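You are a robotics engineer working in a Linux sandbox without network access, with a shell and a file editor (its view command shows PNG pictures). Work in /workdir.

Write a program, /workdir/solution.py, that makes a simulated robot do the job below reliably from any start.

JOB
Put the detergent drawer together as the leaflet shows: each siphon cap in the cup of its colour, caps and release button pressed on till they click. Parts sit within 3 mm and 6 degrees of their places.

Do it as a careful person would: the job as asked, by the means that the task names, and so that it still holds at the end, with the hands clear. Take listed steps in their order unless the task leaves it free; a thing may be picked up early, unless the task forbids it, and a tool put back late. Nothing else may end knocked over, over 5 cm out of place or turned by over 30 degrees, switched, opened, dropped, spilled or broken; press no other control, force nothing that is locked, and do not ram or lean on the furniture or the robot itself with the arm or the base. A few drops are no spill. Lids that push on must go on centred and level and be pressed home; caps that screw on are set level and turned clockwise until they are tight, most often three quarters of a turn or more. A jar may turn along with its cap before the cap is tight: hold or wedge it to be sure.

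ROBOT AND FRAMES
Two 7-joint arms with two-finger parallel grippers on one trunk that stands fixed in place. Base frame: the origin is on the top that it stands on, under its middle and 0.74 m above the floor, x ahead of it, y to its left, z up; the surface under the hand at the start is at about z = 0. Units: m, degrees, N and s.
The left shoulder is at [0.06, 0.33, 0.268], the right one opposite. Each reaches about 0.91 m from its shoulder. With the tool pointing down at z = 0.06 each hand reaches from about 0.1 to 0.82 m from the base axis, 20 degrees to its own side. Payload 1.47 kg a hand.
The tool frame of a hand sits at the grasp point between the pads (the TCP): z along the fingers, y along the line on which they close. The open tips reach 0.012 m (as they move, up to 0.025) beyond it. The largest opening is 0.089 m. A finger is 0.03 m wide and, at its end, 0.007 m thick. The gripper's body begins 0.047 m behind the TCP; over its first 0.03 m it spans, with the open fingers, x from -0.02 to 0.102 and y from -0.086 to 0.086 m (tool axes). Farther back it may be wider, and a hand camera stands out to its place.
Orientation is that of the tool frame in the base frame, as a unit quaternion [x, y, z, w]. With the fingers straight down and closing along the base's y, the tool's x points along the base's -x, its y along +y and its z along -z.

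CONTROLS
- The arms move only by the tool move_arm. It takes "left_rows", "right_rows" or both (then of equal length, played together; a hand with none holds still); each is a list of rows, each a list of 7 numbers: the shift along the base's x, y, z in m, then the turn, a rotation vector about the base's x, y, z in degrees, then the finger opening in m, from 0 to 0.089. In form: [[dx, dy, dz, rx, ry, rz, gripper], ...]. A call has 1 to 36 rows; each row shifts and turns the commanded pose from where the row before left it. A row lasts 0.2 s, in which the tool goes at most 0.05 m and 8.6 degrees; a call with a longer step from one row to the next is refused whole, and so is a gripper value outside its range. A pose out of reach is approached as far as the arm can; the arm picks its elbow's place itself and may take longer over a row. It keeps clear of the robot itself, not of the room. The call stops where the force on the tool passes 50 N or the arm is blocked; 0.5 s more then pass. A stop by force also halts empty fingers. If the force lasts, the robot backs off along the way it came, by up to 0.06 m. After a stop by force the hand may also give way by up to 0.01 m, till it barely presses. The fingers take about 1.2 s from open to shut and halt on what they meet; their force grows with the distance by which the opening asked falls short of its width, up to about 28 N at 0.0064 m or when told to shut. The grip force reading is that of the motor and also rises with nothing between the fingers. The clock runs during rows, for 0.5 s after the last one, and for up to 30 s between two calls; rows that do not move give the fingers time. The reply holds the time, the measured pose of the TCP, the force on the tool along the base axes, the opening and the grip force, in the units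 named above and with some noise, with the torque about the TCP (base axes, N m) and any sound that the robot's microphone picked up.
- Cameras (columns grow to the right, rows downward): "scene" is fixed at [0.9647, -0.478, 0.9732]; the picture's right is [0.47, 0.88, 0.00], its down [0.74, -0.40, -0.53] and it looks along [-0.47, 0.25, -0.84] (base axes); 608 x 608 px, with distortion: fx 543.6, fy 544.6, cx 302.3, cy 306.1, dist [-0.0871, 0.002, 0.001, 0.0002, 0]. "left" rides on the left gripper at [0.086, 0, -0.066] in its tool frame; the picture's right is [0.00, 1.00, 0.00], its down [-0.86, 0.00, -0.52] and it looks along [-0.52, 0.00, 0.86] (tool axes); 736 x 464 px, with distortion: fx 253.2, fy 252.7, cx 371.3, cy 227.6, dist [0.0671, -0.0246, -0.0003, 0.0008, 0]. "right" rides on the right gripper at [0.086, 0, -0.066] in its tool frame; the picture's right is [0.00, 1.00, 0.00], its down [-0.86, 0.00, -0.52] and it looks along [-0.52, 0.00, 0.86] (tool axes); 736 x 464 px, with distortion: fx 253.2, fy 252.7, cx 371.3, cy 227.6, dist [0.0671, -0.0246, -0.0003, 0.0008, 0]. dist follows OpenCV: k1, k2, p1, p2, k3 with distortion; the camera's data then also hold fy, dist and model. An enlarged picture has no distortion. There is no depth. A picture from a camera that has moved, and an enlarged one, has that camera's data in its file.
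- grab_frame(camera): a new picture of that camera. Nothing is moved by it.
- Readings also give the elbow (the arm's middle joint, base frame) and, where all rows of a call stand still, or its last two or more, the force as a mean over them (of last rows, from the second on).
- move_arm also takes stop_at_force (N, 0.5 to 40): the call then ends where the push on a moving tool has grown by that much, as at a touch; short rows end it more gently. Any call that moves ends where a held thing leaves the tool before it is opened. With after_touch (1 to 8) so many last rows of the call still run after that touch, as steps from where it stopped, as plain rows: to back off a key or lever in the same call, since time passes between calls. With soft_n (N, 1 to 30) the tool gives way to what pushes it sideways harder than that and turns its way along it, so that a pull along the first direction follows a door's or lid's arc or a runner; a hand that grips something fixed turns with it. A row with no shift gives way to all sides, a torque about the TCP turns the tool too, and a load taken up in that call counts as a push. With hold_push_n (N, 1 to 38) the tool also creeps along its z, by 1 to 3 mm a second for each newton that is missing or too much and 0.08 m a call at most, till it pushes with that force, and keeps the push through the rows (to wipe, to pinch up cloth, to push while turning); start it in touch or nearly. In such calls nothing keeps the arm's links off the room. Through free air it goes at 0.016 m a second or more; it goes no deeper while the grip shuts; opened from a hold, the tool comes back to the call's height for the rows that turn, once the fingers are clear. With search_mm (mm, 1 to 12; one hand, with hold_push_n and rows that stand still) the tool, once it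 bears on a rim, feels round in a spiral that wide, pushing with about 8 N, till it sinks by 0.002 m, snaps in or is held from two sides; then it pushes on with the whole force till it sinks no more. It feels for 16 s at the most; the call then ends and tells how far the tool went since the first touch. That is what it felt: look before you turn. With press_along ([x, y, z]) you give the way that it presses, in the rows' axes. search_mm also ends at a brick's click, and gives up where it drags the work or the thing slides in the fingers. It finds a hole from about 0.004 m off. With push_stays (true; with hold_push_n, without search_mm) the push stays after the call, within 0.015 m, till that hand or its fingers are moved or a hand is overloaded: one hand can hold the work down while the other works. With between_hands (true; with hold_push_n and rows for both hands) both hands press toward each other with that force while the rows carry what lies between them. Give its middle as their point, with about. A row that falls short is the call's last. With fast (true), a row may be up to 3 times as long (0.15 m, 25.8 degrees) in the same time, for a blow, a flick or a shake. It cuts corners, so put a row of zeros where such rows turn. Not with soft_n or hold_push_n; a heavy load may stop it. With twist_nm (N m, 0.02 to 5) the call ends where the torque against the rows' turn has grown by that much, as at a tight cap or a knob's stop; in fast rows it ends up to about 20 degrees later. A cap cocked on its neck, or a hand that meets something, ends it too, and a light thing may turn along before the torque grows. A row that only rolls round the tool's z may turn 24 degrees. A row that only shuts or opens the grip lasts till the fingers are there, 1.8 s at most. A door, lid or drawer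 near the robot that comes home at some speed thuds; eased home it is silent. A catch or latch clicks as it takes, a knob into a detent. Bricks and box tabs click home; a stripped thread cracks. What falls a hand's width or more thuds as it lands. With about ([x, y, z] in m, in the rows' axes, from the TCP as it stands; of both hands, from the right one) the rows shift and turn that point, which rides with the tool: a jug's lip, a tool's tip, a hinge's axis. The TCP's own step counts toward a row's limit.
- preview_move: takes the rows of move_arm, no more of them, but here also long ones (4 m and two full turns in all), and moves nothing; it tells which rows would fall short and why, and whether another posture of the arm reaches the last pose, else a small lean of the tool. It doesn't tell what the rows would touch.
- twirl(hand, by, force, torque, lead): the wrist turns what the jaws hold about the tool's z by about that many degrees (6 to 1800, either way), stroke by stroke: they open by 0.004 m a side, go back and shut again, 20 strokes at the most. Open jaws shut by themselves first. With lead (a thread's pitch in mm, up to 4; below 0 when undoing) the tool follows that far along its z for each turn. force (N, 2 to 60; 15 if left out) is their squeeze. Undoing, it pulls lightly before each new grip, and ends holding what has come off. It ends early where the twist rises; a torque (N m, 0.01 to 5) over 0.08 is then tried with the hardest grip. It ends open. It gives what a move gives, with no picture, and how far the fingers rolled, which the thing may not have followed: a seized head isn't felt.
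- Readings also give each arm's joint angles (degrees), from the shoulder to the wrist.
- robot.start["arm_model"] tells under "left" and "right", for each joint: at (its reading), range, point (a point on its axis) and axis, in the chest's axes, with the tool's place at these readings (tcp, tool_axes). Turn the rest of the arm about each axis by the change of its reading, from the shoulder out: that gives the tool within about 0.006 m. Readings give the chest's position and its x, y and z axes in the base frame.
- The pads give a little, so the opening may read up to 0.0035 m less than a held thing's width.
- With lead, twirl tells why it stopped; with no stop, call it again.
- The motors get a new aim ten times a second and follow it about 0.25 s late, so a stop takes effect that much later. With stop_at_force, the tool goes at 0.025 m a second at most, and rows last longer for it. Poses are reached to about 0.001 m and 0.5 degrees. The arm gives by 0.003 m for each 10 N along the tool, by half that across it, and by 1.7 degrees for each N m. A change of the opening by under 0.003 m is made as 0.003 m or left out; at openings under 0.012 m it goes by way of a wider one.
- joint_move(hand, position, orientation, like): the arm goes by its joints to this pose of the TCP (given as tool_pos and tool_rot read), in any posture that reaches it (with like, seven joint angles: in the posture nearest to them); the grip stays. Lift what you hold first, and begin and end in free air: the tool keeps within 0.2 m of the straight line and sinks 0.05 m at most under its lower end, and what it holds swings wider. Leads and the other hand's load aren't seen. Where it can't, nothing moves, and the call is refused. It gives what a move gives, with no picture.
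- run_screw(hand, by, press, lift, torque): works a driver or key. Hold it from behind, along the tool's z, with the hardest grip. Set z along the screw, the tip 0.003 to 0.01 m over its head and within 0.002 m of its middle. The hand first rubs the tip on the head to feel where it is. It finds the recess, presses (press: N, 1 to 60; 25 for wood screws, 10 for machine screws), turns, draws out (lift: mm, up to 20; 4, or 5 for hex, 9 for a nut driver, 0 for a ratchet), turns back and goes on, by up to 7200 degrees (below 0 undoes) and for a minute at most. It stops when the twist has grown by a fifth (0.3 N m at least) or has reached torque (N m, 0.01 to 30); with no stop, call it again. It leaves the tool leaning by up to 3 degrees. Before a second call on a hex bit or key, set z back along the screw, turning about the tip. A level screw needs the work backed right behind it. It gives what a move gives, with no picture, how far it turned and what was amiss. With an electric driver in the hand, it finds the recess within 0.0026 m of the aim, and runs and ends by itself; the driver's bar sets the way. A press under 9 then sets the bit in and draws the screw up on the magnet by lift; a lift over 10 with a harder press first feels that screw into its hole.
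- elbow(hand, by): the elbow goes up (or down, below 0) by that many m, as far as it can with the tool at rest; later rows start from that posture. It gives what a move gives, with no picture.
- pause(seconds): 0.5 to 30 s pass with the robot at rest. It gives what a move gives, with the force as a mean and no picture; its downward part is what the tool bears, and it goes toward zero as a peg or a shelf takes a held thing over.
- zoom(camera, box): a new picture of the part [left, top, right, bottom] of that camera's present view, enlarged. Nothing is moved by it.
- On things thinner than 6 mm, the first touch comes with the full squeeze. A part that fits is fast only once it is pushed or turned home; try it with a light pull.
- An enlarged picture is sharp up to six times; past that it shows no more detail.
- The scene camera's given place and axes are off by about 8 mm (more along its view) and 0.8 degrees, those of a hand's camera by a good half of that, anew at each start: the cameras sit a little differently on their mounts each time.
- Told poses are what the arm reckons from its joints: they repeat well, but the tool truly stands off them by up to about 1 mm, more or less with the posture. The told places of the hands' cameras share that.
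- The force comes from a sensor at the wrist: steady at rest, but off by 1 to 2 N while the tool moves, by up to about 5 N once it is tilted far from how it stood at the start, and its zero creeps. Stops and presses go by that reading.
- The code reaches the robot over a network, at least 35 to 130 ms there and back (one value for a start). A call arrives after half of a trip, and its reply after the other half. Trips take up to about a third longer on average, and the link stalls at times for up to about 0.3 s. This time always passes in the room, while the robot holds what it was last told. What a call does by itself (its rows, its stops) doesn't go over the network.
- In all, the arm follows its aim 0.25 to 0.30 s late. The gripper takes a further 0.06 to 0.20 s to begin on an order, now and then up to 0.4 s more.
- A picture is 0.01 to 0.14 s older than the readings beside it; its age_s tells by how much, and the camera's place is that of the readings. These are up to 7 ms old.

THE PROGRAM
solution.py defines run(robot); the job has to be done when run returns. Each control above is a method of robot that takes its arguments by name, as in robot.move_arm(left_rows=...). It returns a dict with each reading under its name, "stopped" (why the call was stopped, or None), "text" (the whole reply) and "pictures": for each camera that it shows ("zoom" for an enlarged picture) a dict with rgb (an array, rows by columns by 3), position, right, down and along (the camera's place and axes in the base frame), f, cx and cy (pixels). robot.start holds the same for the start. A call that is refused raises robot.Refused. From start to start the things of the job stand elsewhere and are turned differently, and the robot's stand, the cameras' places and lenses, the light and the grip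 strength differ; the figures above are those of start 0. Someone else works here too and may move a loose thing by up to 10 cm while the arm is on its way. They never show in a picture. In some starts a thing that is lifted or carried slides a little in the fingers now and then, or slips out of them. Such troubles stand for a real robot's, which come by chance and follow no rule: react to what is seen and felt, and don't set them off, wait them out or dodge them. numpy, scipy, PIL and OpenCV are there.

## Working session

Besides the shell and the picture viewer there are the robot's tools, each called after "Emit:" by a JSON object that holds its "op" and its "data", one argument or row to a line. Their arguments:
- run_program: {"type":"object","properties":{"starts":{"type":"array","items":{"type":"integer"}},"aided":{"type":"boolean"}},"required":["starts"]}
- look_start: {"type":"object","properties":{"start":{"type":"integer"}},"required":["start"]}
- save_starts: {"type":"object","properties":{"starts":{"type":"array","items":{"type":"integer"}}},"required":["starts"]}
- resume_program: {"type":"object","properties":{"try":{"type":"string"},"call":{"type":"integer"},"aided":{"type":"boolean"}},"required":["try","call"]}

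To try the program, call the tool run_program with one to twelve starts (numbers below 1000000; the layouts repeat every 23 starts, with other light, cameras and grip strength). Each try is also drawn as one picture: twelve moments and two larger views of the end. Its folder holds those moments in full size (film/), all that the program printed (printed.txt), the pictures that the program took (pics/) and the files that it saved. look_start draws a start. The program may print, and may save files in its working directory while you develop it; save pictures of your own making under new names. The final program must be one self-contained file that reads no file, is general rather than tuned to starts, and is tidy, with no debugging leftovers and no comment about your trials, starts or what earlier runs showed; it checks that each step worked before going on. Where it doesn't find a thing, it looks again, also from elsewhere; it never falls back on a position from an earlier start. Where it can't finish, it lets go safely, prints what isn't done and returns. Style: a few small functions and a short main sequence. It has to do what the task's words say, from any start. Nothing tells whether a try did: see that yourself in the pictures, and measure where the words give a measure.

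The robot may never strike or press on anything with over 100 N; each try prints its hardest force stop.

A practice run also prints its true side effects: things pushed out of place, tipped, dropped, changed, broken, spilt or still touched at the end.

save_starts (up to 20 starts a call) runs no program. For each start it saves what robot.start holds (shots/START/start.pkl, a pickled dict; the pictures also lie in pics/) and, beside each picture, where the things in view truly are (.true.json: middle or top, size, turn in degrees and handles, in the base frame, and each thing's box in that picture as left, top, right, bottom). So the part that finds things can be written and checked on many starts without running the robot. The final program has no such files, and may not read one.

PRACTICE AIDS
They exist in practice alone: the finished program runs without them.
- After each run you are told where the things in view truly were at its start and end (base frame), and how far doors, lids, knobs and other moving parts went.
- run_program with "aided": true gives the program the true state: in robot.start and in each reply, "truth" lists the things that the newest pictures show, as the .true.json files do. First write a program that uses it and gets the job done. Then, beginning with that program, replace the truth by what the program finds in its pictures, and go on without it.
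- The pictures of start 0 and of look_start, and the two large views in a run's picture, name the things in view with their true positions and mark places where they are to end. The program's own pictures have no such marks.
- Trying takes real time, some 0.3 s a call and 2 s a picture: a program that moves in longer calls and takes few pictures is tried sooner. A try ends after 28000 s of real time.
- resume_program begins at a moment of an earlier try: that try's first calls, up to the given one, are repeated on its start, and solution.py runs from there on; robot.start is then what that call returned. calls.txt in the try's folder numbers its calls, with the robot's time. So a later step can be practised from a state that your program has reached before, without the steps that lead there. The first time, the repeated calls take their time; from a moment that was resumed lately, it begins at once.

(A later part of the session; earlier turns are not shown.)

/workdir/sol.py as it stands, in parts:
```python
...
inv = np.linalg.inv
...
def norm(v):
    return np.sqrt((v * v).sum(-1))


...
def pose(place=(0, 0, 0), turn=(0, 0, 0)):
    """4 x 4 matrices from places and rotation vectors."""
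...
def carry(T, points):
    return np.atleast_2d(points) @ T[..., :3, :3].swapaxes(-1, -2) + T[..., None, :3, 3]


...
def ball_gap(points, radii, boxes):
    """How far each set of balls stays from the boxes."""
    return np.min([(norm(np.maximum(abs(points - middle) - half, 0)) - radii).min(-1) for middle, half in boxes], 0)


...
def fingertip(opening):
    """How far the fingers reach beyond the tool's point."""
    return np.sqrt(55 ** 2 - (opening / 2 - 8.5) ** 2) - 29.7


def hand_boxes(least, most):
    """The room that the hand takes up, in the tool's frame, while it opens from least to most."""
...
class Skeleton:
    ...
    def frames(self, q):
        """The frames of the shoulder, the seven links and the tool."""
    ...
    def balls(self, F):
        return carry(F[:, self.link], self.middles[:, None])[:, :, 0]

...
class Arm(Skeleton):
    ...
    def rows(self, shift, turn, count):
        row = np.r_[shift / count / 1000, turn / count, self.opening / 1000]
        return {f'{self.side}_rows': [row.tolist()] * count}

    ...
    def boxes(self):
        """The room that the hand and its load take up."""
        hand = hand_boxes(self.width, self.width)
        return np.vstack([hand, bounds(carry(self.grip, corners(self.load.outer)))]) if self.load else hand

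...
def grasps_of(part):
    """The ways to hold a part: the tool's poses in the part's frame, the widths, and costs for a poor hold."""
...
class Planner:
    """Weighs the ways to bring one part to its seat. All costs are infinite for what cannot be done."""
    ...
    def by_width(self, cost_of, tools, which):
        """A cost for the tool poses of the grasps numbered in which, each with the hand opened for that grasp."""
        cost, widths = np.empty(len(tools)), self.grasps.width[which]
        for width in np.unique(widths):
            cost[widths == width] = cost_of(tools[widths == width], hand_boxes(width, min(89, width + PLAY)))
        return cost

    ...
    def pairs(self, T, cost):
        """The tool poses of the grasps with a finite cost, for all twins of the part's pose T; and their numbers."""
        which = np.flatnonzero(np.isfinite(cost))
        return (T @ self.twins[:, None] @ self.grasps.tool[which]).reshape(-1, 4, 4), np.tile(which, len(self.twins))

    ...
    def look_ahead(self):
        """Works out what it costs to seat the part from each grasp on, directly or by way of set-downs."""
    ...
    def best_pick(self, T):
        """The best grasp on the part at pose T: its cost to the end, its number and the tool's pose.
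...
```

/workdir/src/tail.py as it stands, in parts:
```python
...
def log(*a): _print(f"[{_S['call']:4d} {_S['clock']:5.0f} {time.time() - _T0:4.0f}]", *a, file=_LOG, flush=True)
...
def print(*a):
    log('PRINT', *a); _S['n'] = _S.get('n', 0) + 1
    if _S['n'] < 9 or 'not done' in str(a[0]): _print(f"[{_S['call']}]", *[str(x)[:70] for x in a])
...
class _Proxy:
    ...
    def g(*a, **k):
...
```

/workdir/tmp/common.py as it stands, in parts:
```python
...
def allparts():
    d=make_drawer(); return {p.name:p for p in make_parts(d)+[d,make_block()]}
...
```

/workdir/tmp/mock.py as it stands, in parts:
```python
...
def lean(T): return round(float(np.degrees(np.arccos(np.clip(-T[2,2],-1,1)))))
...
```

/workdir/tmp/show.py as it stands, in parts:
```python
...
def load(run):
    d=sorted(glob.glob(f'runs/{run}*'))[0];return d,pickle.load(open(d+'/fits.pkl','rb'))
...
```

```bash
cd /workdir; W=150 tmp/lg 032_start231 298 480 | grep -E "grasp|PRINT|SET_DOWN|INSERT|UNEARTH|saf=5|saf=2 |FIT_PART"; grep -h -B40 "INSERT button" runs/03[012]*/log.txt | grep "grasp" | awk '{print $(NF-6),$(NF-4),$(NF-2),$NF}' | sort | uniq -c | sort -rn | head -30
```

```text
[302 447 1269] FIT_PART button
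[308 460 1300] mv l n6 d[0.3 -0.7 -24.] r[0. 0.3 0.3] o26.0 saf=5 -> p [439.1 232.9 31.] F [-0.3 0. -0.1] w26.0 g0.0 
[311 463 1310] grasp w 18.0 cost 1.9 onward 23.9 lean 0.0
[311 463 1310] SET_DOWN
[317 477 1353] mv l n7 d[0. 0. -6.] o0.0 saf=2 -> p [351.3 22.9 31.9] F [-0.4 0.5 0.6] w18.1 g27.9 stopped in row 7 (left hand): force by as much as w
[327 493 1388] mv l n6 d[-1. -0.3 -22.9] r[0.3 -0.1 0.2] o26.0 saf=5 -> p [352.2 41.8 38.3] F [-1.3 0.5 0.5] w26.0 g0.1 
[328 495 1391] PRINT button: the fingers missed it
[338 511 1441] UNEARTH [120, 121, 122] cpu13 button q0.94 e336 c[351.7 17.4 8.7] yaw-61.6 z[0.0, 1.0, 0.01] ERR[-0.3 1.4 -0.3] yaw0.0 tilt90
[344 536 1483] mv l n6 d[-0.6 0.1 -23.4] r[0. 0.1 -0.] o26.0 saf=5 -> p [352.7 38.8 33.2] F [-1.5 0.6 0.1] w26.0 g0.1 
[345 537 1486] PRINT button: the fingers missed it
[355 555 1535] UNEARTH [125, 126, 127] cpu12 button q0.88 e297 c[300.9 -55.8 8.3] yaw-128.8 z[0.77, -0.63, -0.01] ERR[-1.1 1.2 -0.7] yaw-129.0 tilt90
[361 579 1583] mv l n7 d[-0.3 -0.6 -25.6] r[0.1 0.3 0.8] o34.0 saf=5 -> p [302.3 -57.5 33.2] F [-0.3 0.5 -0.3] w33.6 g0.0 
[364 583 1595] grasp w 26.0 cost 6.0 onward 28.1 lean 6.0
[364 583 1595] SET_DOWN
[370 595 1641] mv l n7 d[0. 0. -6.] o0.0 saf=2 -> p [298. -52.9 33.1] F [-0.3 0.1 -0.3] w26.0 g27.8 stopped in row 6 (left hand): force by as much as 
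[380 611 1690] mv l n6 d[-0.2 -0.2 -22.9] r[0. 0.1 0.2] o26.0 saf=5 -> p [312. -70.2 33.3] F [-0.6 -1.2 0.1] w26.0 g0.1 
[383 615 1705] grasp w 18.0 cost 6.6 onward 19.5 lean 45.0
[383 615 1705] SET_DOWN
[384 619 1724] PRINT button: it has slipped out of the fingers
[393 635 1784] UNEARTH [136, 137, 138] cpu10 button q0.96 e159 c[184.1 -0.6 8.5] yaw-90.1 z[1.0, -0.0, 0.0] ERR[0.1 1.4 -0.5] yaw91.0 tilt90
[399 658 1834] mv l n7 d[-0. -0.2 -26.4] r[-0.2 0.8 0.9] o34.0 saf=5 -> p [184.9 -9.2 32.9] F [-0.1 0.1 -0.4] w33.6 g0.0 
[402 661 1847] grasp w 26.0 cost 6.2 onward 36.1 lean 10.0
[402 661 1847] SET_DOWN
[408 672 1902] mv l n7 d[0. 0. -6.] o0.0 saf=2 -> p [201.4 -78.4 33.9] F [-0.1 0.2 -0.4] w26.0 g28.2 stopped in row 6 (left hand): force by as much as
[417 688 1944] mv l n6 d[0.4 -0.2 -22.7] r[-0. 0. -0.2] o26.0 saf=5 -> p [224.3 -77.7 33.9] F [-0.7 -1.8 -0.1] w26.0 g0.1 
[418 690 1949] PRINT button: the fingers missed it
[427 705 2000] UNEARTH [146, 147, 148] cpu14 button q0.94 e324 c[198.4 -76.4 8.7] yaw177.2 z[1.0, -0.05, 0.0] ERR[-0.6 0.6 -0.3] yaw87.0 tilt90
[433 730 2051] mv l n6 d[-0.5 -0.2 -22.6] r[0.1 -0.2 0.3] o26.0 saf=5 -> p [217.2 -77.7 38.1] F [-1. -0.8 -0.6] w25.6 g0.0 
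[434 732 2055] PRINT button: the fingers missed it
[443 747 2104] UNEARTH [151, 152, 153] cpu10 button q0.89 e293 c[193.1 -76.6 8.9] yaw89.1 z[1.0, -0.02, 0.01] ERR[0.1 0.4 -0.1] yaw89.0 tilt90
[449 766 2146] mv l n7 d[0. -0.1 -26.8] r[0.2 -0.1 0.1] o34.0 saf=5 -> p [193.5 -77.5 31.2] F [0.2 0.4 -0.5] w34.0 g0.1 
[452 770 2159] grasp w 26.0 cost 5.9 onward 40.3 lean 6.0
[452 770 2159] SET_DOWN
[458 783 2216] mv l n7 d[0. 0. -6.] o0.0 saf=2 -> p [149.1 -127.8 31.3] F [0.2 0.2 -0.1] w26.0 g27.8 stopped in row 7 (left hand): force by as much as
[468 800 2259] mv l n6 d[0.7 -0.2 -22.8] r[-0.1 0.1 -0.] o26.0 saf=5 -> p [170.9 -136.5 33.3] F [-0.2 -1.4 -0.1] w25.6 g0.1 
[471 803 2271] grasp w 18.0 cost 4.2 onward 20.6 lean 45.0
[471 803 2271] SET_DOWN
[477 819 2328] mv l n7 d[0. 0. -6.] o0.0 saf=2 -> p [199.9 -125.3 36.7] F [-0.5 -0.8 0.6] w17.3 g27.9 stopped in row 6 (left hand): force by as much a
      3 18.0 4.0 8.1 45.0
      3 18.0 4.0 7.8 45.0
      3 18.0 2.0 1.2 0.0
      2 18.0 4.0 9.3 45.0
      2 18.0 2.0 1.7 0.0
      2 18.0 2.0 1.6 0.0
      2 18.0 2.0 1.4 0.0
      2 18.0 2.0 1.2 1.0
      2 18.0 2.0 1.1 0.0
      1 18.0 6.6 9.6 45.0
      1 18.0 6.6 9.0 45.0
      1 18.0 6.6 7.8 45.0
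      1 18.0 6.6 7.7 45.0
      1 18.0 6.6 18.2 46.0
      1 18.0 6.6 17.5 45.0
      1 18.0 6.6 1.2 0.0
      1 18.0 6.6 1.0 0.0
      1 18.0 6.5 7.9 45.0
      1 18.0 5.8 1.5 0.0
      1 18.0 4.2 20.6 45.0
      1 18.0 4.2 13.5 45.0
      1 18.0 4.0 9.7 44.0
      1 18.0 4.0 9.6 45.0
      1 18.0 4.0 9.5 45.0
      1 18.0 4.0 9.0 45.0
      1 18.0 4.0 8.9 45.0
      1 18.0 4.0 8.3 45.0
      1 18.0 4.0 8.2 45.0
      1 18.0 4.0 7.7 45.0
      1 18.0 4.0 16.9 45.0
```

```bash
cd /workdir; cat > tmp/g.py <<'E'
from common import *
P=allparts()
for n in ('button','blue cap'):
    p=P[n];g=grasps_of(p);L=p.outer[0,1,2]*2;rows=set()
    for T,w,c in zip(*g):
        if w>20: continue
        ang=round(np.degrees(np.arccos(np.clip(-T[2,2],-1,1))))
        if ang not in (0,30,45) or c>9 : continue
        tip=fingertip(w);out=[]
        for x in (-2,0,2):
            loc=carry(inv(T),np.c_[np.full(200,x),np.zeros(200),np.linspace(0,L-1.5,200)])
            out.append(round(((abs(loc[:,0])<15)&(abs(loc[:,2]-tip+19)<19)).mean()*(L-1.5),1))
        pad=carry(T,np.array([[x,0,tip] for x in (-15,15)]))
        if T[0,2]>=0 and T[1,1]>0: rows.add((ang,round(c,1),tuple(out),tuple(np.round(pad[:,[0,2]].ravel()).astype(int).tolist())))
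    print(n)
    for r in sorted(rows):
        if r[0]==45 and (r[1]>3 or n!='button') and min(r[2])<12: print('  ',r[0],r[1],[float(v) for v in r[2]],r[3])
E
python3 tmp/g.py; grep -h -B45 "INSERT \(blue\|green\) cap" runs/03[012]*/log.txt | grep "grasp" | awk '{print $(NF-6),$(NF-4),$NF}' | sort | uniq -c | sort -rn | head -12;  grep -c "missed it" runs/0[23][0-9]*/log.txt | grep -v ":0"
```

```text
button
   45 3.4 [7.7, 3.7, 0.0] (2, 18, -19, -4)
   45 3.7 [8.0, 5.9, 3.9] (9, 28, -12, 6)
   45 3.8 [8.0, 5.9, 3.9] (5, 23, -17, 2)
   45 3.8 [8.0, 5.9, 3.9] (13, 32, -8, 11)
   45 4.0 [8.0, 5.9, 3.9] (17, 36, -4, 15)
   45 4.8 [4.9, 0.9, 0.0] (0, 19, -21, -2)
   45 4.8 [16.2, 14.2, 10.3] (7, 7, -14, -14)
   45 5.0 [15.3, 11.4, 7.5] (6, 9, -15, -13)
   45 5.2 [18.0, 14.2, 10.3] (7, 16, -14, -6)
   45 5.3 [12.5, 8.6, 4.7] (4, 10, -17, -11)
   45 5.6 [15.2, 13.2, 11.3] (10, 21, -11, 0)
   45 5.8 [9.7, 5.8, 1.8] (3, 11, -18, -10)
   45 5.8 [15.2, 11.4, 7.5] (6, 17, -15, -4)
   45 5.8 [15.2, 13.2, 11.3] (14, 25, -7, 4)
   45 5.9 [15.2, 13.2, 11.3] (18, 30, -3, 9)
   45 6.3 [5.1, 3.1, 1.1] (8, 29, -14, 8)
   45 6.4 [5.1, 3.1, 1.1] (3, 25, -18, 3)
   45 6.4 [5.1, 3.1, 1.1] (12, 33, -9, 12)
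   45 6.6 [5.1, 3.1, 1.1] (16, 37, -5, 16)
   45 6.6 [6.9, 2.9, 0.0] (1, 13, -20, -8)
   45 6.7 [12.4, 10.4, 8.5] (9, 23, -13, 1)
   45 6.9 [12.4, 8.6, 4.7] (4, 18, -17, -3)
   45 6.9 [12.4, 10.4, 8.5] (13, 27, -8, 6)
   45 7.0 [12.4, 10.4, 8.5] (17, 31, -4, 10)
   45 7.7 [2.1, 0.0, 0.0] (-1, 20, -22, -1)
   45 8.1 [4.0, 0.1, 0.0] (0, 14, -21, -7)
blue cap
   45 1.7 [11.5, 13.6, 15.5] (24, 47, 3, 26)
   45 1.8 [18.9, 14.9, 11.0] (8, 30, -14, 9)
   45 1.9 [11.5, 13.6, 15.3] (23, 48, 2, 27)
   45 1.9 [15.9, 12.1, 8.3] (6, 31, -15, 10)
   45 2.0 [13.6, 11.7, 9.6] (12, 43, -9, 21)
   45 2.1 [11.5, 13.6, 12.3] (22, 50, 0, 29)
   45 2.2 [13.2, 9.4, 5.3] (5, 33, -17, 12)
   45 2.2 [13.6, 11.7, 9.6] (8, 38, -14, 17)
   45 2.2 [13.6, 11.7, 9.6] (16, 47, -5, 26)
   45 2.4 [11.5, 11.7, 9.6] (20, 51, -1, 30)
   45 2.6 [10.8, 8.7, 6.8] (10, 44, -11, 23)
   45 2.7 [10.4, 6.6, 2.6] (3, 34, -18, 13)
   45 2.8 [10.8, 8.7, 6.8] (6, 40, -15, 19)
   45 2.8 [10.8, 8.7, 6.8] (15, 48, -7, 27)
   45 2.9 [10.8, 8.7, 6.8] (19, 53, -2, 31)
   45 3.4 [7.6, 3.6, 0.0] (2, 36, -19, 14)
   45 3.7 [7.9, 6.0, 4.0] (9, 46, -12, 24)
   45 3.8 [7.9, 6.0, 4.0] (5, 41, -17, 20)
   45 3.8 [7.9, 6.0, 4.0] (13, 50, -8, 29)
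   45 4.0 [7.9, 6.0, 4.0] (17, 54, -4, 33)
   45 4.8 [4.7, 0.8, 0.0] (0, 37, -21, 16)
   45 4.8 [16.4, 14.2, 10.2] (7, 7, -14, -14)
   45 5.0 [15.5, 11.3, 7.4] (6, 9, -15, -13)
   45 5.2 [18.1, 14.2, 10.4] (7, 16, -14, -6)
   45 5.3 [12.8, 8.5, 4.7] (4, 10, -17, -11)
   45 5.8 [9.8, 5.7, 1.9] (3, 11, -18, -10)
   45 5.8 [15.3, 11.5, 7.4] (6, 17, -15, -4)
   45 6.3 [5.1, 3.2, 1.3] (8, 47, -14, 26)
   45 6.4 [5.1, 3.2, 1.3] (3, 43, -18, 21)
   45 6.4 [5.1, 3.2, 1.3] (12, 51, -9, 30)
   45 6.6 [5.1, 3.2, 1.3] (16, 55, -5, 34)
   45 6.6 [7.0, 3.0, 0.0] (1, 13, -20, -8)
   45 6.9 [12.5, 8.5, 4.7] (4, 18, -17, -3)
   45 7.7 [1.9, 0.0, 0.0] (-1, 38, -22, 17)
   45 8.1 [4.2, 0.0, 0.0] (0, 14, -21, -7)
     54 16.0 2.1 45.0
     38 16.0 1.7 0.0
     17 16.0 1.7 1.0
     11 16.0 2.4 45.0
      9 16.0 2.0 0.0
      4 16.0 2.0 1.0
      2 16.0 2.1 44.0
      2 16.0 2.0 45.0
      2 16.0 1.9 0.0
      1 16.0 2.4 46.0
      1 16.0 2.3 1.0
      1 16.0 2.2 1.0
runs/028_start138/log.txt:16
runs/028_start139/log.txt:16
runs/028_start145/log.txt:16
runs/028_start155/log.txt:16
runs/032_start231/log.txt:4
```

```bash
cd /workdir; grep -l "state_" tmp/*.py; ls -t tmp/*.py | head -12 | tr '\n' ' '; f=$(grep -l "state_" tmp/*.py | xargs ls -t | head -1); cat $f | cut -c1-220; cat tmp/state.py 2>/dev/null | cut -c1-220
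```

```text
tmp/q1.py
tmp/r1.py
tmp/r2.py
tmp/u1.py
tmp/g.py tmp/e.py tmp/sunk.py tmp/slips.py tmp/slide3.py tmp/slide2.py tmp/slide.py tmp/stat.py tmp/dig2.py tmp/show.py tmp/dig.py tmp/r7.py from mock import *
from r1 import restore
import re
def load(run,call):
    S=pickle.load(open(f'runs/{run}/state_{call}.pkl','rb'));st=S['bench']
    R=Mock(0);b=MB(R);P=restore(b,st)
    for arm in (b.arm,b.idle):
        ls=[l for l in open(f'runs/{run}/log.txt') if 'joint_move '+arm.side[0] in l and int(l[1:5])<=call]
        q=np.array(ls[-1].split(' q[')[1].split(']')[0].split(),float);R.q[arm.side]=q;arm.read(R.reply())
    return R,b,P
if __name__=='__main__':
    R,b,P=load('027_start132',274);part=P['cover'];pl=Planner(b,part);pl.look_ahead()
    print('finite direct',np.isfinite(pl.direct).sum(),'stands',pl.stand_cost)
    g=pl.grasps;steep=-g.tool[:,2,2]>.99
    tools,which=pl.pairs(part.home(),np.where(steep,0,np.inf));c=pl.by_width(lambda *a:pl.release_heights(*a)[1],tools,which)
    print(np.unique(np.c_[g.width[which],np.isfinite(c)],axis=0,return_counts=True))
    seen=set()
    for k in np.flatnonzero(np.isfinite(c)):
        key=(g.width[which[k]],*tools[k,:3,0].round(1))
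        if key not in seen:
            seen.add(key);why(b.arm,tools[k],hand_boxes(g.width[which[k]],g.width[which[k]]+8),135-tools[k,2,3])
    print(len(seen))
```

```bash
cd /workdir; cat > tmp/u2.py <<'E'
from u1 import *
R,b,P=load('032_start231',302);part=P['button'];pl=Planner(b,part);pl.look_ahead();g=pl.grasps
print('stands',[np.round(s.last[2,:3],2) for s in pl.stands],pl.stand_cost,'min direct',pl.direct.min())
for s in pl.stands: print(np.isfinite(s.down_cost).sum())
seen=set()
for k in np.argsort(g.cost+pl.onward+pl.stands[-1].up_cost*0):
    T=g.tool[k];ang=round(np.degrees(np.arccos(np.clip(-T[2,2],-1,1))))
    if ang!=45 or g.width[k]>20: continue
    pad=carry(T,np.array([[x,0,fingertip(18)] for x in (-15,15)]))[:,[0,2]].ravel().round()
    if T[0,2]<0: continue
    print(round(g.cost[k],1),pad,'cam',T[2,0].round(1),'direct',pl.direct[k].round(1),'onward',pl.onward[k].round(1),'down',[s.down_cost[k].round(1) for s in pl.stands])
    seen.add(k)
    if len(seen)>30: break
E
python3 tmp/u2.py | sed 's/np.float64//g'
```

```text
Traceback (most recent call last):
  File "/workdir/tmp/u2.py", line 2, in <module>
    R,b,P=load('032_start231',302);part=P['button'];pl=Planner(b,part);pl.look_ahead();g=pl.grasps
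          ~~~~^^^^^^^^^^^^^^^^^^^^
TypeError: load() takes 1 positional argument but 2 were given
```

```bash
cd /workdir; ls tmp/u1.py; grep -n "def load" -A8 tmp/*.py | grep -v show.py | cut -c1-200 | head -40
```

```text
tmp/u1.py
tmp/r2.py:4:def load(run,call):
tmp/r2.py-5-    S=pickle.load(open(f'runs/{run}/state_{call}.pkl','rb'));st=S['bench']
tmp/r2.py-6-    R=Mock(0);b=MB(R);P=restore(b,st)
tmp/r2.py-7-    for arm in (b.arm,b.idle):
tmp/r2.py-8-        ls=[l for l in open(f'runs/{run}/log.txt') if 'joint_move '+arm.side[0] in l and int(l[1:5])<=call]
tmp/r2.py-9-        q=np.array(ls[-1].split(' q[')[1].split(']')[0].split(),float);R.q[arm.side]=q;arm.read(R.reply())
tmp/r2.py-10-    return R,b,P
tmp/r2.py-11-if __name__=='__main__':
tmp/r2.py-12-    R,b,P=load('027_start132',274);part=P['cover'];pl=Planner(b,part);pl.look_ahead()
--
```

```bash
cd /workdir; sed -i 's/from u1 import/from r2 import/' tmp/u2.py; python3 tmp/u2.py | sed 's/np.float64//g'; cat tmp/mock.py | cut -c1-200
```

```text
stands [array([0., 0., 1.]), array([1., 0., 0.]), array([-0.,  0., -1.])] [10.52 20.86 33.13] min direct 8.12938889784498
844
866
864
5.0 [ 0.  6. 21. 27.] cam 0.7 direct inf onward 15.3 down [(1.8), (inf), (inf)]
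4.3 [-6. -6. 16. 16.] cam 0.7 direct inf onward inf down [(inf), (inf), (inf)]
4.4 [-10. -10.  11.  11.] cam 0.7 direct inf onward inf down [(inf), (inf), (inf)]
4.8 [-14. -14.   7.   7.] cam 0.7 direct inf onward inf down [(inf), (inf), (inf)]
4.8 [ 1.  4. 23. 25.] cam 0.7 direct inf onward 15.3 down [(1.8), (inf), (inf)]
4.6 [-3.  0. 18. 21.] cam 0.7 direct inf onward 19.3 down [(5.8), (inf), (inf)]
4.4 [-7. -4. 14. 17.] cam 0.7 direct inf onward inf down [(inf), (inf), (inf)]
4.6 [-11.  -8.  10.  13.] cam 0.7 direct inf onward inf down [(inf), (inf), (inf)]
5.0 [-15. -13.   6.   9.] cam 0.7 direct inf onward inf down [(inf), (inf), (inf)]
4.4 [-1. -1. 20. 20.] cam 0.7 direct inf onward inf down [(inf), (inf), (inf)]
4.8 [-4.  1. 17. 23.] cam 0.7 direct inf onward 15.3 down [(1.8), (inf), (inf)]
4.7 [-8. -3. 13. 18.] cam 0.7 direct inf onward inf down [(inf), (inf), (inf)]
4.8 [-13.  -7.   9.  14.] cam 0.7 direct inf onward inf down [(inf), (inf), (inf)]
5.3 [-17. -11.   4.  10.] cam 0.7 direct inf onward inf down [(inf), (inf), (inf)]
5.4 [-1.  7. 20. 28.] cam 0.7 direct inf onward 15.3 down [(1.8), (inf), (inf)]
5.2 [-6.  3. 16. 24.] cam 0.7 direct inf onward 15.3 down [(1.8), (inf), (inf)]
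5.0 [-10.  -1.  11.  20.] cam 0.7 direct inf onward inf down [(inf), (inf), (inf)]
5.2 [-14.  -6.   7.  16.] cam 0.7 direct inf onward inf down [(inf), (inf), (inf)]
4.7 [ 3.  3. 24. 24.] cam 0.7 direct inf onward 15.3 down [(1.8), (inf), (inf)]
5.8 [-18. -10.   3.  11.] cam 0.7 direct inf onward inf down [(inf), (inf), (inf)]
6.9 [-17.  -3.   4.  18.] cam 0.7 direct inf onward inf down [(inf), (inf), (inf)]
5.9 [-3.  9. 18. 30.] cam 0.7 direct inf onward 15.3 down [(1.8), (inf), (inf)]
5.8 [-7.  4. 14. 25.] cam 0.7 direct inf onward 15.3 down [(1.8), (inf), (inf)]
5.6 [-11.   0.  10.  21.] cam 0.7 direct inf onward 19.3 down [(5.8), (inf), (inf)]
5.8 [-15.  -4.   6.  17.] cam 0.7 direct inf onward inf down [(inf), (inf), (inf)]
6.6 [-20.  -8.   1.  13.] cam 0.7 direct inf onward inf down [(inf), (inf), (inf)]
7.0 [-4. 10. 17. 31.] cam 0.7 direct inf onward 15.3 down [(1.8), (inf), (inf)]
6.9 [-8.  6. 13. 27.] cam 0.7 direct inf onward 15.3 down [(1.8), (inf), (inf)]
6.7 [-13.   1.   9.  23.] cam 0.7 direct inf onward 15.3 down [(1.8), (inf), (inf)]
8.1 [-21.  -7.   0.  14.] cam 0.7 direct inf onward inf down [(inf), (inf), (inf)]
9.6 [-6. 11. 16. 33.] cam 0.7 direct inf onward 15.3 down [(1.8), (inf), (inf)]
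from common import *
sol.time=type('t',(),{'sleep':staticmethod(lambda s:None)})
class Mock:
    class Refused(Exception): pass
    def __init__(s,i):
        s.start=pickle.load(open(f'shots/{i}/start.pkl','rb'));s.sk={h:Skeleton(h) for h in('left','right')}
        s.q={h:np.array(s.start[h+'_joint angles']) for h in s.sk};s.w={h:89 for h in s.sk};s.clock=0;s.hold=0;s.jm=0
    def reply(s):
        r={'stopped':None,'text':''}
        for h in s.sk:
            T=s.sk[h].frames(s.q[h])[0,8]
            r[h+'_tool_pos']=T[:3,3]/1000;r[h+'_tool_rot']=Rotation.from_matrix(T[:3,:3]).as_quat();r[h+'_joint angles']=s.q[h];r[h+'_gripper_width']=s.w[h]/1000
        return r
    def move_arm(s,**k):
        for h in s.sk:
            if h+'_rows' not in k: continue
            T=s.sk[h].frames(s.q[h])[0,8]
            assert 1<=len(k[h+'_rows'])<=36
            for r in k[h+'_rows']:
                r=np.array(r);assert norm(r[:3])<=.05 and (norm(r[3:6])<=8.6 or norm(r[:5])==0 and abs(r[5])<24),r
                T=moved(T,1000*r[:3],r[3:6],T[:3,3]);q,ok=s.sk[h].solve(T[None],s.q[h][None],6);s.q[h]=q[0]
                if not ok[0]: print('   !! row short',h,T[:3,3],q[0])
                s.w[h]=max(r[6]*1000,s.hold)
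            n=len(k[h+'_rows'])
        s.clock+=.2*n+.6
        return s.reply()
    def preview_move(s,**k): return {'text':''}
    def joint_move(s,hand,position,orientation,like):
        s.clock+=1+abs(np.array(like)-s.q[hand]).max()/52;s.q[hand]=np.array(like);s.jm+=1;return s.reply()
def lean(T): return round(float(np.degrees(np.arccos(np.clip(-T[2,2],-1,1)))))
class MB(Bench):
    def view(s,*a,**k): s.robot.clock+=.3;return None
    def look(s,t): return True
    def track(s,*a): return True
TABLES=pickle.load(open('tmp/tables.pkl','rb'))
def setup(i,rng=None):
    R=Mock(i);b=MB(R);P={t.name:t for t in b.things};tr=truth(i,P)
    for n,t in P.items():
        if n in tr: t.seen_at(tr[n])
    b.leaflet=tr['leaflet'];b.table=TABLES.get(i%23) or (pose(b.leaflet[:3,3],np.round(difference(np.eye(4),b.leaflet)[1]/45)*45),as_boxes([(-720,720,-530,310,0,0)]));b.fence()
    divider, flap = b.parts[:2]
    b.block.seen_at(flap.T @ pose([0, 22 * np.sign(carry(inv(flap.T), divider.centre())[0, 1]), -8]))
    for a in (b.arm,b.idle): a.move(raised(a.T,450-a.T[2,3]))
    spots=np.array([[*t.centre(),1] for t in b.parts if t.colour!='white'])
    if spots[:,1].sum()<0: b.arm,b.idle=b.idle,b.arm
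    b.park(spots)
    return R,b,P
def why(arm,T,boxes,rise):
    print('tool',T[:3,3],'x',T[:3,0],'z',T[:3,2],'r',norm(T[:2,3]-arm.base[:2]).round())
    q,ok=arm.postures(raised(T,rise)[None],arm.q)
    for k in range(len(q)):
        qq=q[k:k+1];out=f' {int(ok[k])} {qq[0].round()}'
        for sh in(1,.5,0):
            qq,o=arm.solve(raised(T,rise*sh)[None],qq,4);gp=arm.gaps(qq,boxes);out+=f' | {int(o[0])} sl{np.minimum(qq-JOINT_LOW,JOINT_HIGH-qq).min():.0f} {gp[:,0].clip(max=99).astype(int)}'
        print(out)/workdir/tmp/u2.py:6: RuntimeWarning: invalid value encountered in multiply
  for k in np.argsort(g.cost+pl.onward+pl.stands[-1].up_cost*0):
```

```bash
cd /workdir; cat > tmp/u2.py <<'E'
from r2 import *
R,b,P=load('032_start231',302);part=P['button'];pl=Planner(b,part);pl.regrasp=5;pl.look_ahead();g=pl.grasps
def pad(k): return carry(g.tool[k],np.array([[x,0,fingertip(g.width[k])] for x in (-15,15)]))[:,[0,2]].ravel().round()
print('start',part.T[:3,3],part.T[:3,2]);c,k,t=pl.best_pick(part.T);print(c,g.width[k],g.cost[k],pad(k),lean(t),pl.onward[k])
print('stand cost',pl.stand_cost)
for place,turn in (([352,11,9],-90*X),([211,-76,9],-90*Y),([400,300,9],-90*X)):
    T=pose(place,turn);c,k,t=pl.best_pick(T);print(place,round(c,1),g.width[k],g.cost[k].round(1),pad(k),lean(t),pl.onward[k].round(1),t[:3,3])
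    tools,which=pl.pairs(T,pl.onward);lc=pl.by_width(pl.lean_cost,tools,which);tot=lc+(g.cost+pl.onward)[which]
    o=np.argsort(tot)[:14];rc=pl.by_width(pl.reach_cost,tools[o],which[o])
    for j,r in zip(o,rc): print('    ',g.cost[which[j]].round(1),pad(which[j]),lean(tools[j]),'camz',tools[j,2,0].round(1),'lc',lc[j].round(1),'onw',pl.onward[which[j]].round(1),'reach',r.round(1),tools[j,:3,3])
E
python3 tmp/u2.py
```

```text
start [448.8  227.42   9.43] [-0.84  0.54 -0.  ]
30.149049775678904 18.0 1.7298625043114173 [-7. 30. -7.  0.] 0 27.86287781387058
stand cost [10.52 22.86 37.13]
[352, 11, 9] 23.9 18.0 3.8 [-17.   2.   5.  23.] 45 17.3 [352.    41.57  32.81]
     3.8 [  5.  23. -17.   2.] 45 camz 0.7 lc 1.7 onw 17.3 reach 1.4 [352.    41.57  32.81]
     3.8 [-17.   2.   5.  23.] 45 camz -0.7 lc 1.8 onw 17.3 reach 1.0 [352.    41.57  32.81]
     3.8 [17.  2. -5. 23.] 45 camz -0.7 lc 1.8 onw 17.3 reach 1.0 [352.    41.57  32.81]
     3.8 [-5. 23. 17.  2.] 45 camz 0.7 lc 1.7 onw 17.3 reach 1.4 [352.    41.57  32.81]
     6.3 [14.  8. -8. 29.] 45 camz -0.7 lc 1.8 onw 17.3 reach 1.0 [352.    47.23  29.98]
     6.3 [  8.  29. -14.   8.] 45 camz 0.7 lc 1.7 onw 17.3 reach 1.4 [352.    47.23  29.98]
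     6.3 [-8. 29. 14.  8.] 45 camz 0.7 lc 1.7 onw 17.3 reach 1.4 [352.    47.23  29.98]
     6.3 [-14.   8.   8.  29.] 45 camz -0.7 lc 1.8 onw 17.3 reach 1.0 [352.    47.23  29.98]
     6.4 [18.  3. -3. 25.] 45 camz -0.7 lc 1.8 onw 17.3 reach 1.0 [352.    42.99  34.22]
     6.4 [-3. 25. 18.  3.] 45 camz 0.7 lc 1.7 onw 17.3 reach 1.4 [352.    42.99  34.22]
     6.4 [  3.  25. -18.   3.] 45 camz 0.7 lc 1.7 onw 17.3 reach 1.4 [352.    42.99  34.22]
     6.4 [-18.   3.   3.  25.] 45 camz -0.7 lc 1.8 onw 17.3 reach 1.0 [352.    42.99  34.22]
     2.8 [-6. 22. 15.  1.] 45 camz 0.7 lc 1.7 onw 21.3 reach 1.4 [352.    40.16  31.39]
     2.8 [15.  1. -6. 22.] 45 camz -0.7 lc 1.8 onw 21.3 reach 1.0 [352.    40.16  31.39]
[211, -76, 9] 30.1 18.0 1.7 [-7. 30. -7.  0.] 0 27.9 [195.75 -76.    27.3 ]
     3.8 [-17.   2.   5.  23.] 45 camz -0.7 lc 1.8 onw 17.3 reach inf [180.43 -76.    32.81]
     3.8 [  5.  23. -17.   2.] 45 camz 0.7 lc 1.7 onw 17.3 reach inf [180.43 -76.    32.81]
     3.8 [17.  2. -5. 23.] 45 camz -0.7 lc 1.8 onw 17.3 reach inf [180.43 -76.    32.81]
     3.8 [-5. 23. 17.  2.] 45 camz 0.7 lc 1.7 onw 17.3 reach inf [180.43 -76.    32.81]
     6.3 [-8. 29. 14.  8.] 45 camz 0.7 lc 1.7 onw 17.3 reach inf [174.77 -76.    29.98]
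     6.3 [14.  8. -8. 29.] 45 camz -0.7 lc 1.8 onw 17.3 reach inf [174.77 -76.    29.98]
     6.3 [  8.  29. -14.   8.] 45 camz 0.7 lc 1.7 onw 17.3 reach inf [174.77 -76.    29.98]
     6.3 [-14.   8.   8.  29.] 45 camz -0.7 lc 1.8 onw 17.3 reach inf [174.77 -76.    29.98]
     6.4 [-18.   3.   3.  25.] 45 camz -0.7 lc 1.8 onw 17.3 reach inf [179.01 -76.    34.22]
     6.4 [  3.  25. -18.   3.] 45 camz 0.7 lc 1.7 onw 17.3 reach inf [179.01 -76.    34.22]
     6.4 [18.  3. -3. 25.] 45 camz -0.7 lc 1.8 onw 17.3 reach inf [179.01 -76.    34.22]
     6.4 [-3. 25. 18.  3.] 45 camz 0.7 lc 1.7 onw 17.3 reach inf [179.01 -76.    34.22]
     2.8 [-6. 22. 15.  1.] 45 camz 0.7 lc 1.7 onw 21.3 reach inf [181.84 -76.    31.39]
     2.8 [15.  1. -6. 22.] 45 camz -0.7 lc 1.8 onw 21.3 reach inf [181.84 -76.    31.39]Traceback (most recent call last):
  File "/workdir/tmp/u2.py", line 7, in <module>
    T=pose(place,turn);c,k,t=pl.best_pick(T);print(place,round(c,1),g.width[k],g.cost[k].round(1),pad(k),lean(t),pl.onward[k].round(1),t[:3,3])
                                                                                                  ~~~^^^
  File "/workdir/tmp/u2.py", line 3, in pad
    def pad(k): return carry(g.tool[k],np.array([[x,0,fingertip(g.width[k])] for x in (-15,15)]))[:,[0,2]].ravel().round()
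                                       ~~~~~~~~^^^^^^^^^^^^^^^^^^^^^^^^^^^^^^^^^^^^^^^^^^^^^^^^^
ValueError: setting an array element with a sequence. The requested array has an inhomogeneous shape after 2 dimensions. The detected shape was (2, 3) + inhomogeneous part.
```

```bash
cd /workdir; grep -h "would meet\|meet the" runs/0[23]*/log.txt | sed 's/.*(row [0-9]*: //' | cut -c1-60 | sed 's/short by.*//' | sort | uniq -c; cat > tmp/u3.py <<'E'
from r2 import *
import collections
R,b,P=load('032_start241',[int(f.split('_')[-1][:-4]) for f in sorted(glob.glob('runs/032_start241/state_*'),key=os.path.getmtime)][-1]);arm=b.arm
def own(arm,q,w=89):
    F=arm.frames(q);balls=arm.balls(F);boxes=hand_boxes(w,w);loc=carry(inv(F[:,8]),balls[:,arm.link<4])
    g=np.array([ball_gap(loc,arm.radii[arm.link<4],boxes[k:k+1])[0] for k in range(len(boxes))]);k=g.argmin()
    d=(norm(np.maximum(abs(loc[0]-boxes[k,0])-boxes[k,1],0))-arm.radii[arm.link<4]);j=d.argmin()
    s=(norm(balls[0,arm.link>4][:,None]-balls[0,arm.link<3][None])-arm.radii[arm.link>4][:,None]-arm.radii[arm.link<3]);a,c=np.unravel_index(s.argmin(),s.shape)
    return f'hand {g[k]:.0f} box{k} link{arm.link[j]} z{balls[0,j,2]:.0f} | arm {s.min():.0f} l{arm.link[arm.link>4][a]}-l{arm.link[c]}',g[k],s.min()
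if __name__=='__main__':
  for f in sorted(glob.glob('runs/03*/log.txt')+glob.glob('runs/02[789]*/log.txt')):
    side='r';seen=set();w=89
    for l in open(f):
        m=re.search(r'joint_move ([lr]) dq\S+ q\[(.*?)\]',l)
        mw=re.search(r' w([\d.]+) g',l)
        if mw: w=float(mw[1])
        if m: side=m[1];last=np.array(m[2].split(),float)
        if 'REFUSED' in l:
            q=np.array(re.search(r'\[([^\]]*)\]\s*$',l)[1].split(),float);a=b.arm if b.arm.side[0]==side else b.idle
            t,g,s=own(a,q,w)
            if min(g,s)<45 and tuple(q//8) not in seen: seen.add(tuple(q//8));print(f[5:17],l[1:5],q.astype(int),'w',w,t,l.split('REFUSED')[1][:22])
E
python3 tmp/u3.py | head -60
```

```text
     32 the arm would meet the robot's body; 
031_start218  323 [-46 -54  66 161  18  91 130] w 88.7 hand 20 box1 link0 z148 | arm 48 l5-l2  it found no way there
031_start218  333 [-43 -53  63 161  18  90 130] w 88.7 hand 27 box1 link0 z148 | arm 50 l5-l2  it found no way there
032_start240  561 [ 50 -72  18 151 -12 109 -65] w 88.8 hand 14 box2 link1 z268 | arm 127 l5-l2  it found no way there
032_start240  564 [ 15 -69  11 151 -12 108 -39] w 88.8 hand 17 box0 link1 z268 | arm 129 l5-l2  it found no way there
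032_start240  567 [ 24 -69  13 151 -12 108 -45] w 88.8 hand 16 box0 link1 z268 | arm 129 l5-l2  it found no way there
032_start241  290 [-46 -53  65 161  18  91 132] w 88.7 hand 22 box1 link0 z148 | arm 49 l5-l2  it found no way there
032_start241  295 [-39 -52  59 161  15  88 118] w 88.7 hand 24 box9 link2 z268 | arm 54 l5-l2  it found no way there
032_start241  298 [-40 -53  61 161  16  89 121] w 88.7 hand 26 box1 link0 z148 | arm 52 l5-l2  it found no way there
032_start241  304 [-38 -53  59 162  16  89 118] w 88.7 hand 21 box1 link0 z148 | arm 51 l5-l2  it found no way there
032_start241  307 [-41 -46  60 161  14  89 137] w 88.7 hand 24 box1 link0 z148 | arm 53 l5-l2  it found no way there
032_start241  308 [-38 -50  58 161  14  89 125] w 88.7 hand 25 box1 link0 z148 | arm 55 l5-l2  it found no way there
```

```bash
cd /workdir; cat > tmp/u4.py <<'E'
from u3 import *
rows=[]
for f in sorted(glob.glob('runs/03*/log.txt')+glob.glob('runs/02[789]*/log.txt')):
    for l in open(f):
        m=re.search(r'joint_move ([lr]) dq\S+ q\[(.*?)\].* w([\d.]+) g',l)
        if m:
            q=np.array(m[2].split(),float);a=b.arm if b.arm.side[0]==m[1] else b.idle
            T=a.frames(q)[0,8]
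            if norm(T[:2,3]-a.base[:2])<260:
                t,g,s=own(a,q,float(m[3]));rows.append((g,f[5:17],l[1:5],m[1],q.astype(int),m[3],t))
rows.sort(key=lambda r:r[0])
print(len(rows),np.histogram([r[0] for r in rows],[0,15,20,25,30,35,40,50])[0])
for r in rows[:28]: print(*r[1:])
E
python3 tmp/u4.py; W=220 tmp/lg 032_start241 287 296
```

```text
873 [ 2  3 12 15 11 18 52]
032_start241  296 r [-35 -53  56 162  14  88 111] 88.7 hand 12 box9 link2 z268 | arm 53 l5-l2
032_start241  293 r [-32 -51  52 162  12  86 105] 88.7 hand 12 box9 link2 z268 | arm 57 l5-l2
032_start240  570 r [ 65 -57  19 155   6  99 -87] 88.8 hand 16 box8 link2 z268 | arm 115 l5-l2
032_start236  434 l [136 -42 -45 155 146 -62  26] 11.7 hand 19 box14 link1 z268 | arm 83 l6-l1
031_start218  330 r [-42 -52  62 162  17  90 130] 88.7 hand 19 box1 link0 z148 | arm 48 l5-l2
031_start213  433 l [ 93 -38 -28 163 159 -53 -67] 0.0 hand 20 box10 link1 z268 | arm 37 l6-l1
031_start219  221 r [  55  -36  -28  167   10   83 -146] 88.9 hand 20 box6 link1 z168 | arm 88 l5-l2
031_start219  224 r [  76  -47  -52  167   -4   82 -131] 88.9 hand 21 box6 link1 z168 | arm 88 l5-l2
028_start155  836 r [162 -53  -2 166   2  87 -65] 88.4 hand 23 box8 link2 z268 | arm 91 l5-l2
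032_start240  565 r [ -2 -66   7 151 -12 108 -26] 88.8 hand 23 box0 link1 z268 | arm 129 l5-l2
031_start219  229 r [  56  -36  -29  167   10   82 -146] 88.9 hand 23 box6 link1 z168 | arm 88 l5-l2
031_start218  328 r [-40 -53  61 162  17  89 127] 88.7 hand 24 box1 link0 z148 | arm 49 l5-l2
031_start213  394 l [137 -40 -48 153 147 -62  24] 11.6 hand 24 box14 link1 z268 | arm 91 l6-l1
031_start218  346 r [ 17 -75 -55 170 -26  94  65] 33.5 hand 25 box1 link0 z111 | arm 73 l6-l1
029_start145  661 l [ 54 -38 -29 158 161 -58 -27] 11.7 hand 25 box10 link1 z268 | arm 56 l6-l1
032_start240  569 r [  4 -66   9 151 -12 107 -31] 88.8 hand 25 box0 link1 z268 | arm 129 l5-l2
032_start235  332 r [ 46 -44  30 172 -17  75 132] 88.9 hand 25 box9 link1 z168 | arm 52 l5-l2
030_start205  454 r [ 34 -36 -30 162 159 -53 -62] 0.0 hand 26 box10 link1 z268 | arm 41 l6-l1
032_start236  245 l [  93  -46  -40  161  149  -60 -117] 16.1 hand 26 box12 link1 z268 | arm 51 l6-l1
031_start214  479 l [ 50 -40 -25 159 162 -58 152] 11.7 hand 26 box10 link1 z268 | arm 51 l6-l1
032_start237  458 l [ 53 -38 -31 162 157 -54 125] 0.0 hand 26 box10 link1 z268 | arm 42 l6-l1
031_start213  213 l [  94  -43  -39  162  148  -59 -100] 15.5 hand 27 box12 link1 z268 | arm 49 l6-l1
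032_start238  367 r [ 59 -41 -37 158 150 -62   8] 11.5 hand 28 box14 link1 z268 | arm 64 l6-l1
032_start236  166 l [  95  -43  -43  163  147  -57 -100] 7.9 hand 28 box12 link1 z268 | arm 46 l6-l1
031_start213   21 l [-12 -61   1 170  21  76 163] 88.8 hand 28 box14 link2 z268 | arm 78 l5-l2
032_start237  440 l [ 50 -38 -25 159 162 -57 151] 11.5 hand 28 box10 link1 z268 | arm 51 l6-l1
030_start205  436 r [ 34 -36 -31 162 158 -51 -92] 18.0 hand 29 box10 link1 z268 | arm 44 l6-l1
031_start218  352 r [  -1  -35  -41  163   -2   86 -149] 33.5 hand 29 box0 link0 z111 | arm 99 l5-l2
[287 430 1194] fit drawer q0.88 e1632 c[330.1 -242.7 22.9] yaw42.3 z[-0.0, 0.0, 1.0] d[-0. 0. -0.2] r[-0. -0.2 -0.] ERR[2.1 -0.7 -0.1] yaw42.0 tilt0
[287 430 1194] fit drawer q0.88 e1627 c[330.1 -242.7 22.9] yaw42.3 z[-0.0, 0.0, 1.0] d[-0. 0. -0.2] r[-0. -0.1 -0.] ERR[2.1 -0.7 -0.1] yaw42.0 tilt0
[288 430 1196] fit cover q0.95 e494 c[300.6 -230.7 45.2] yaw42.3 z[0.0, -0.0, 1.0] d[1.2 -0.1 0.3] r[0.4 0.3 0.] ERR[2.6 -0.7 0.2] yaw42.0 tilt0
[288 430 1196] -> True 1.4 [0.8 -0.9 0.3]
[288 430 1196] FIT_PART button
[288 430 1196] PICK_UP
[288 430 1196] APPROACH
[289 437 1212] joint_move r dq0.7 q[3 -45 17 164 -3 71 21] -> p [263.6 -308.6 162.4] F [0.1 0.7 0.] w88.7 g0.0 
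[290 437 1212] joint_move REFUSED it found no way there; nothing moved [-46. -53. 65. 161. 18. 91. 132.]
[291 439 1215] joint_move r dq0.6 q[-21 -50 41 162 8 81 76] -> p [220.9 -333.5 156.7] F [0. 0.9 0.1] w88.7 g0.1 
[292 439 1215] joint_move REFUSED it found no way there; nothing moved [-46. -53. 65. 161. 18. 91. 132.]
[293 441 1217] joint_move r dq1.4 q[-32 -51 52 162 12 86 105] -> p [195.6 -340.6 147.] F [0.2 1.1 0.2] w88.7 g0.0 
[294 441 1217] joint_move REFUSED it found no way there; nothing moved [-46. -53. 65. 161. 18. 91. 132.]
[295 441 1218] joint_move REFUSED it found no way there; nothing moved [-39. -52. 59. 161. 15. 88. 118.]
[296 442 1219] joint_move r dq1.3 q[-35 -53 56 162 14 88 111] -> p [187.8 -341.5 144.] F [-0.1 1.2 0.1] w88.7 g0.0 
```

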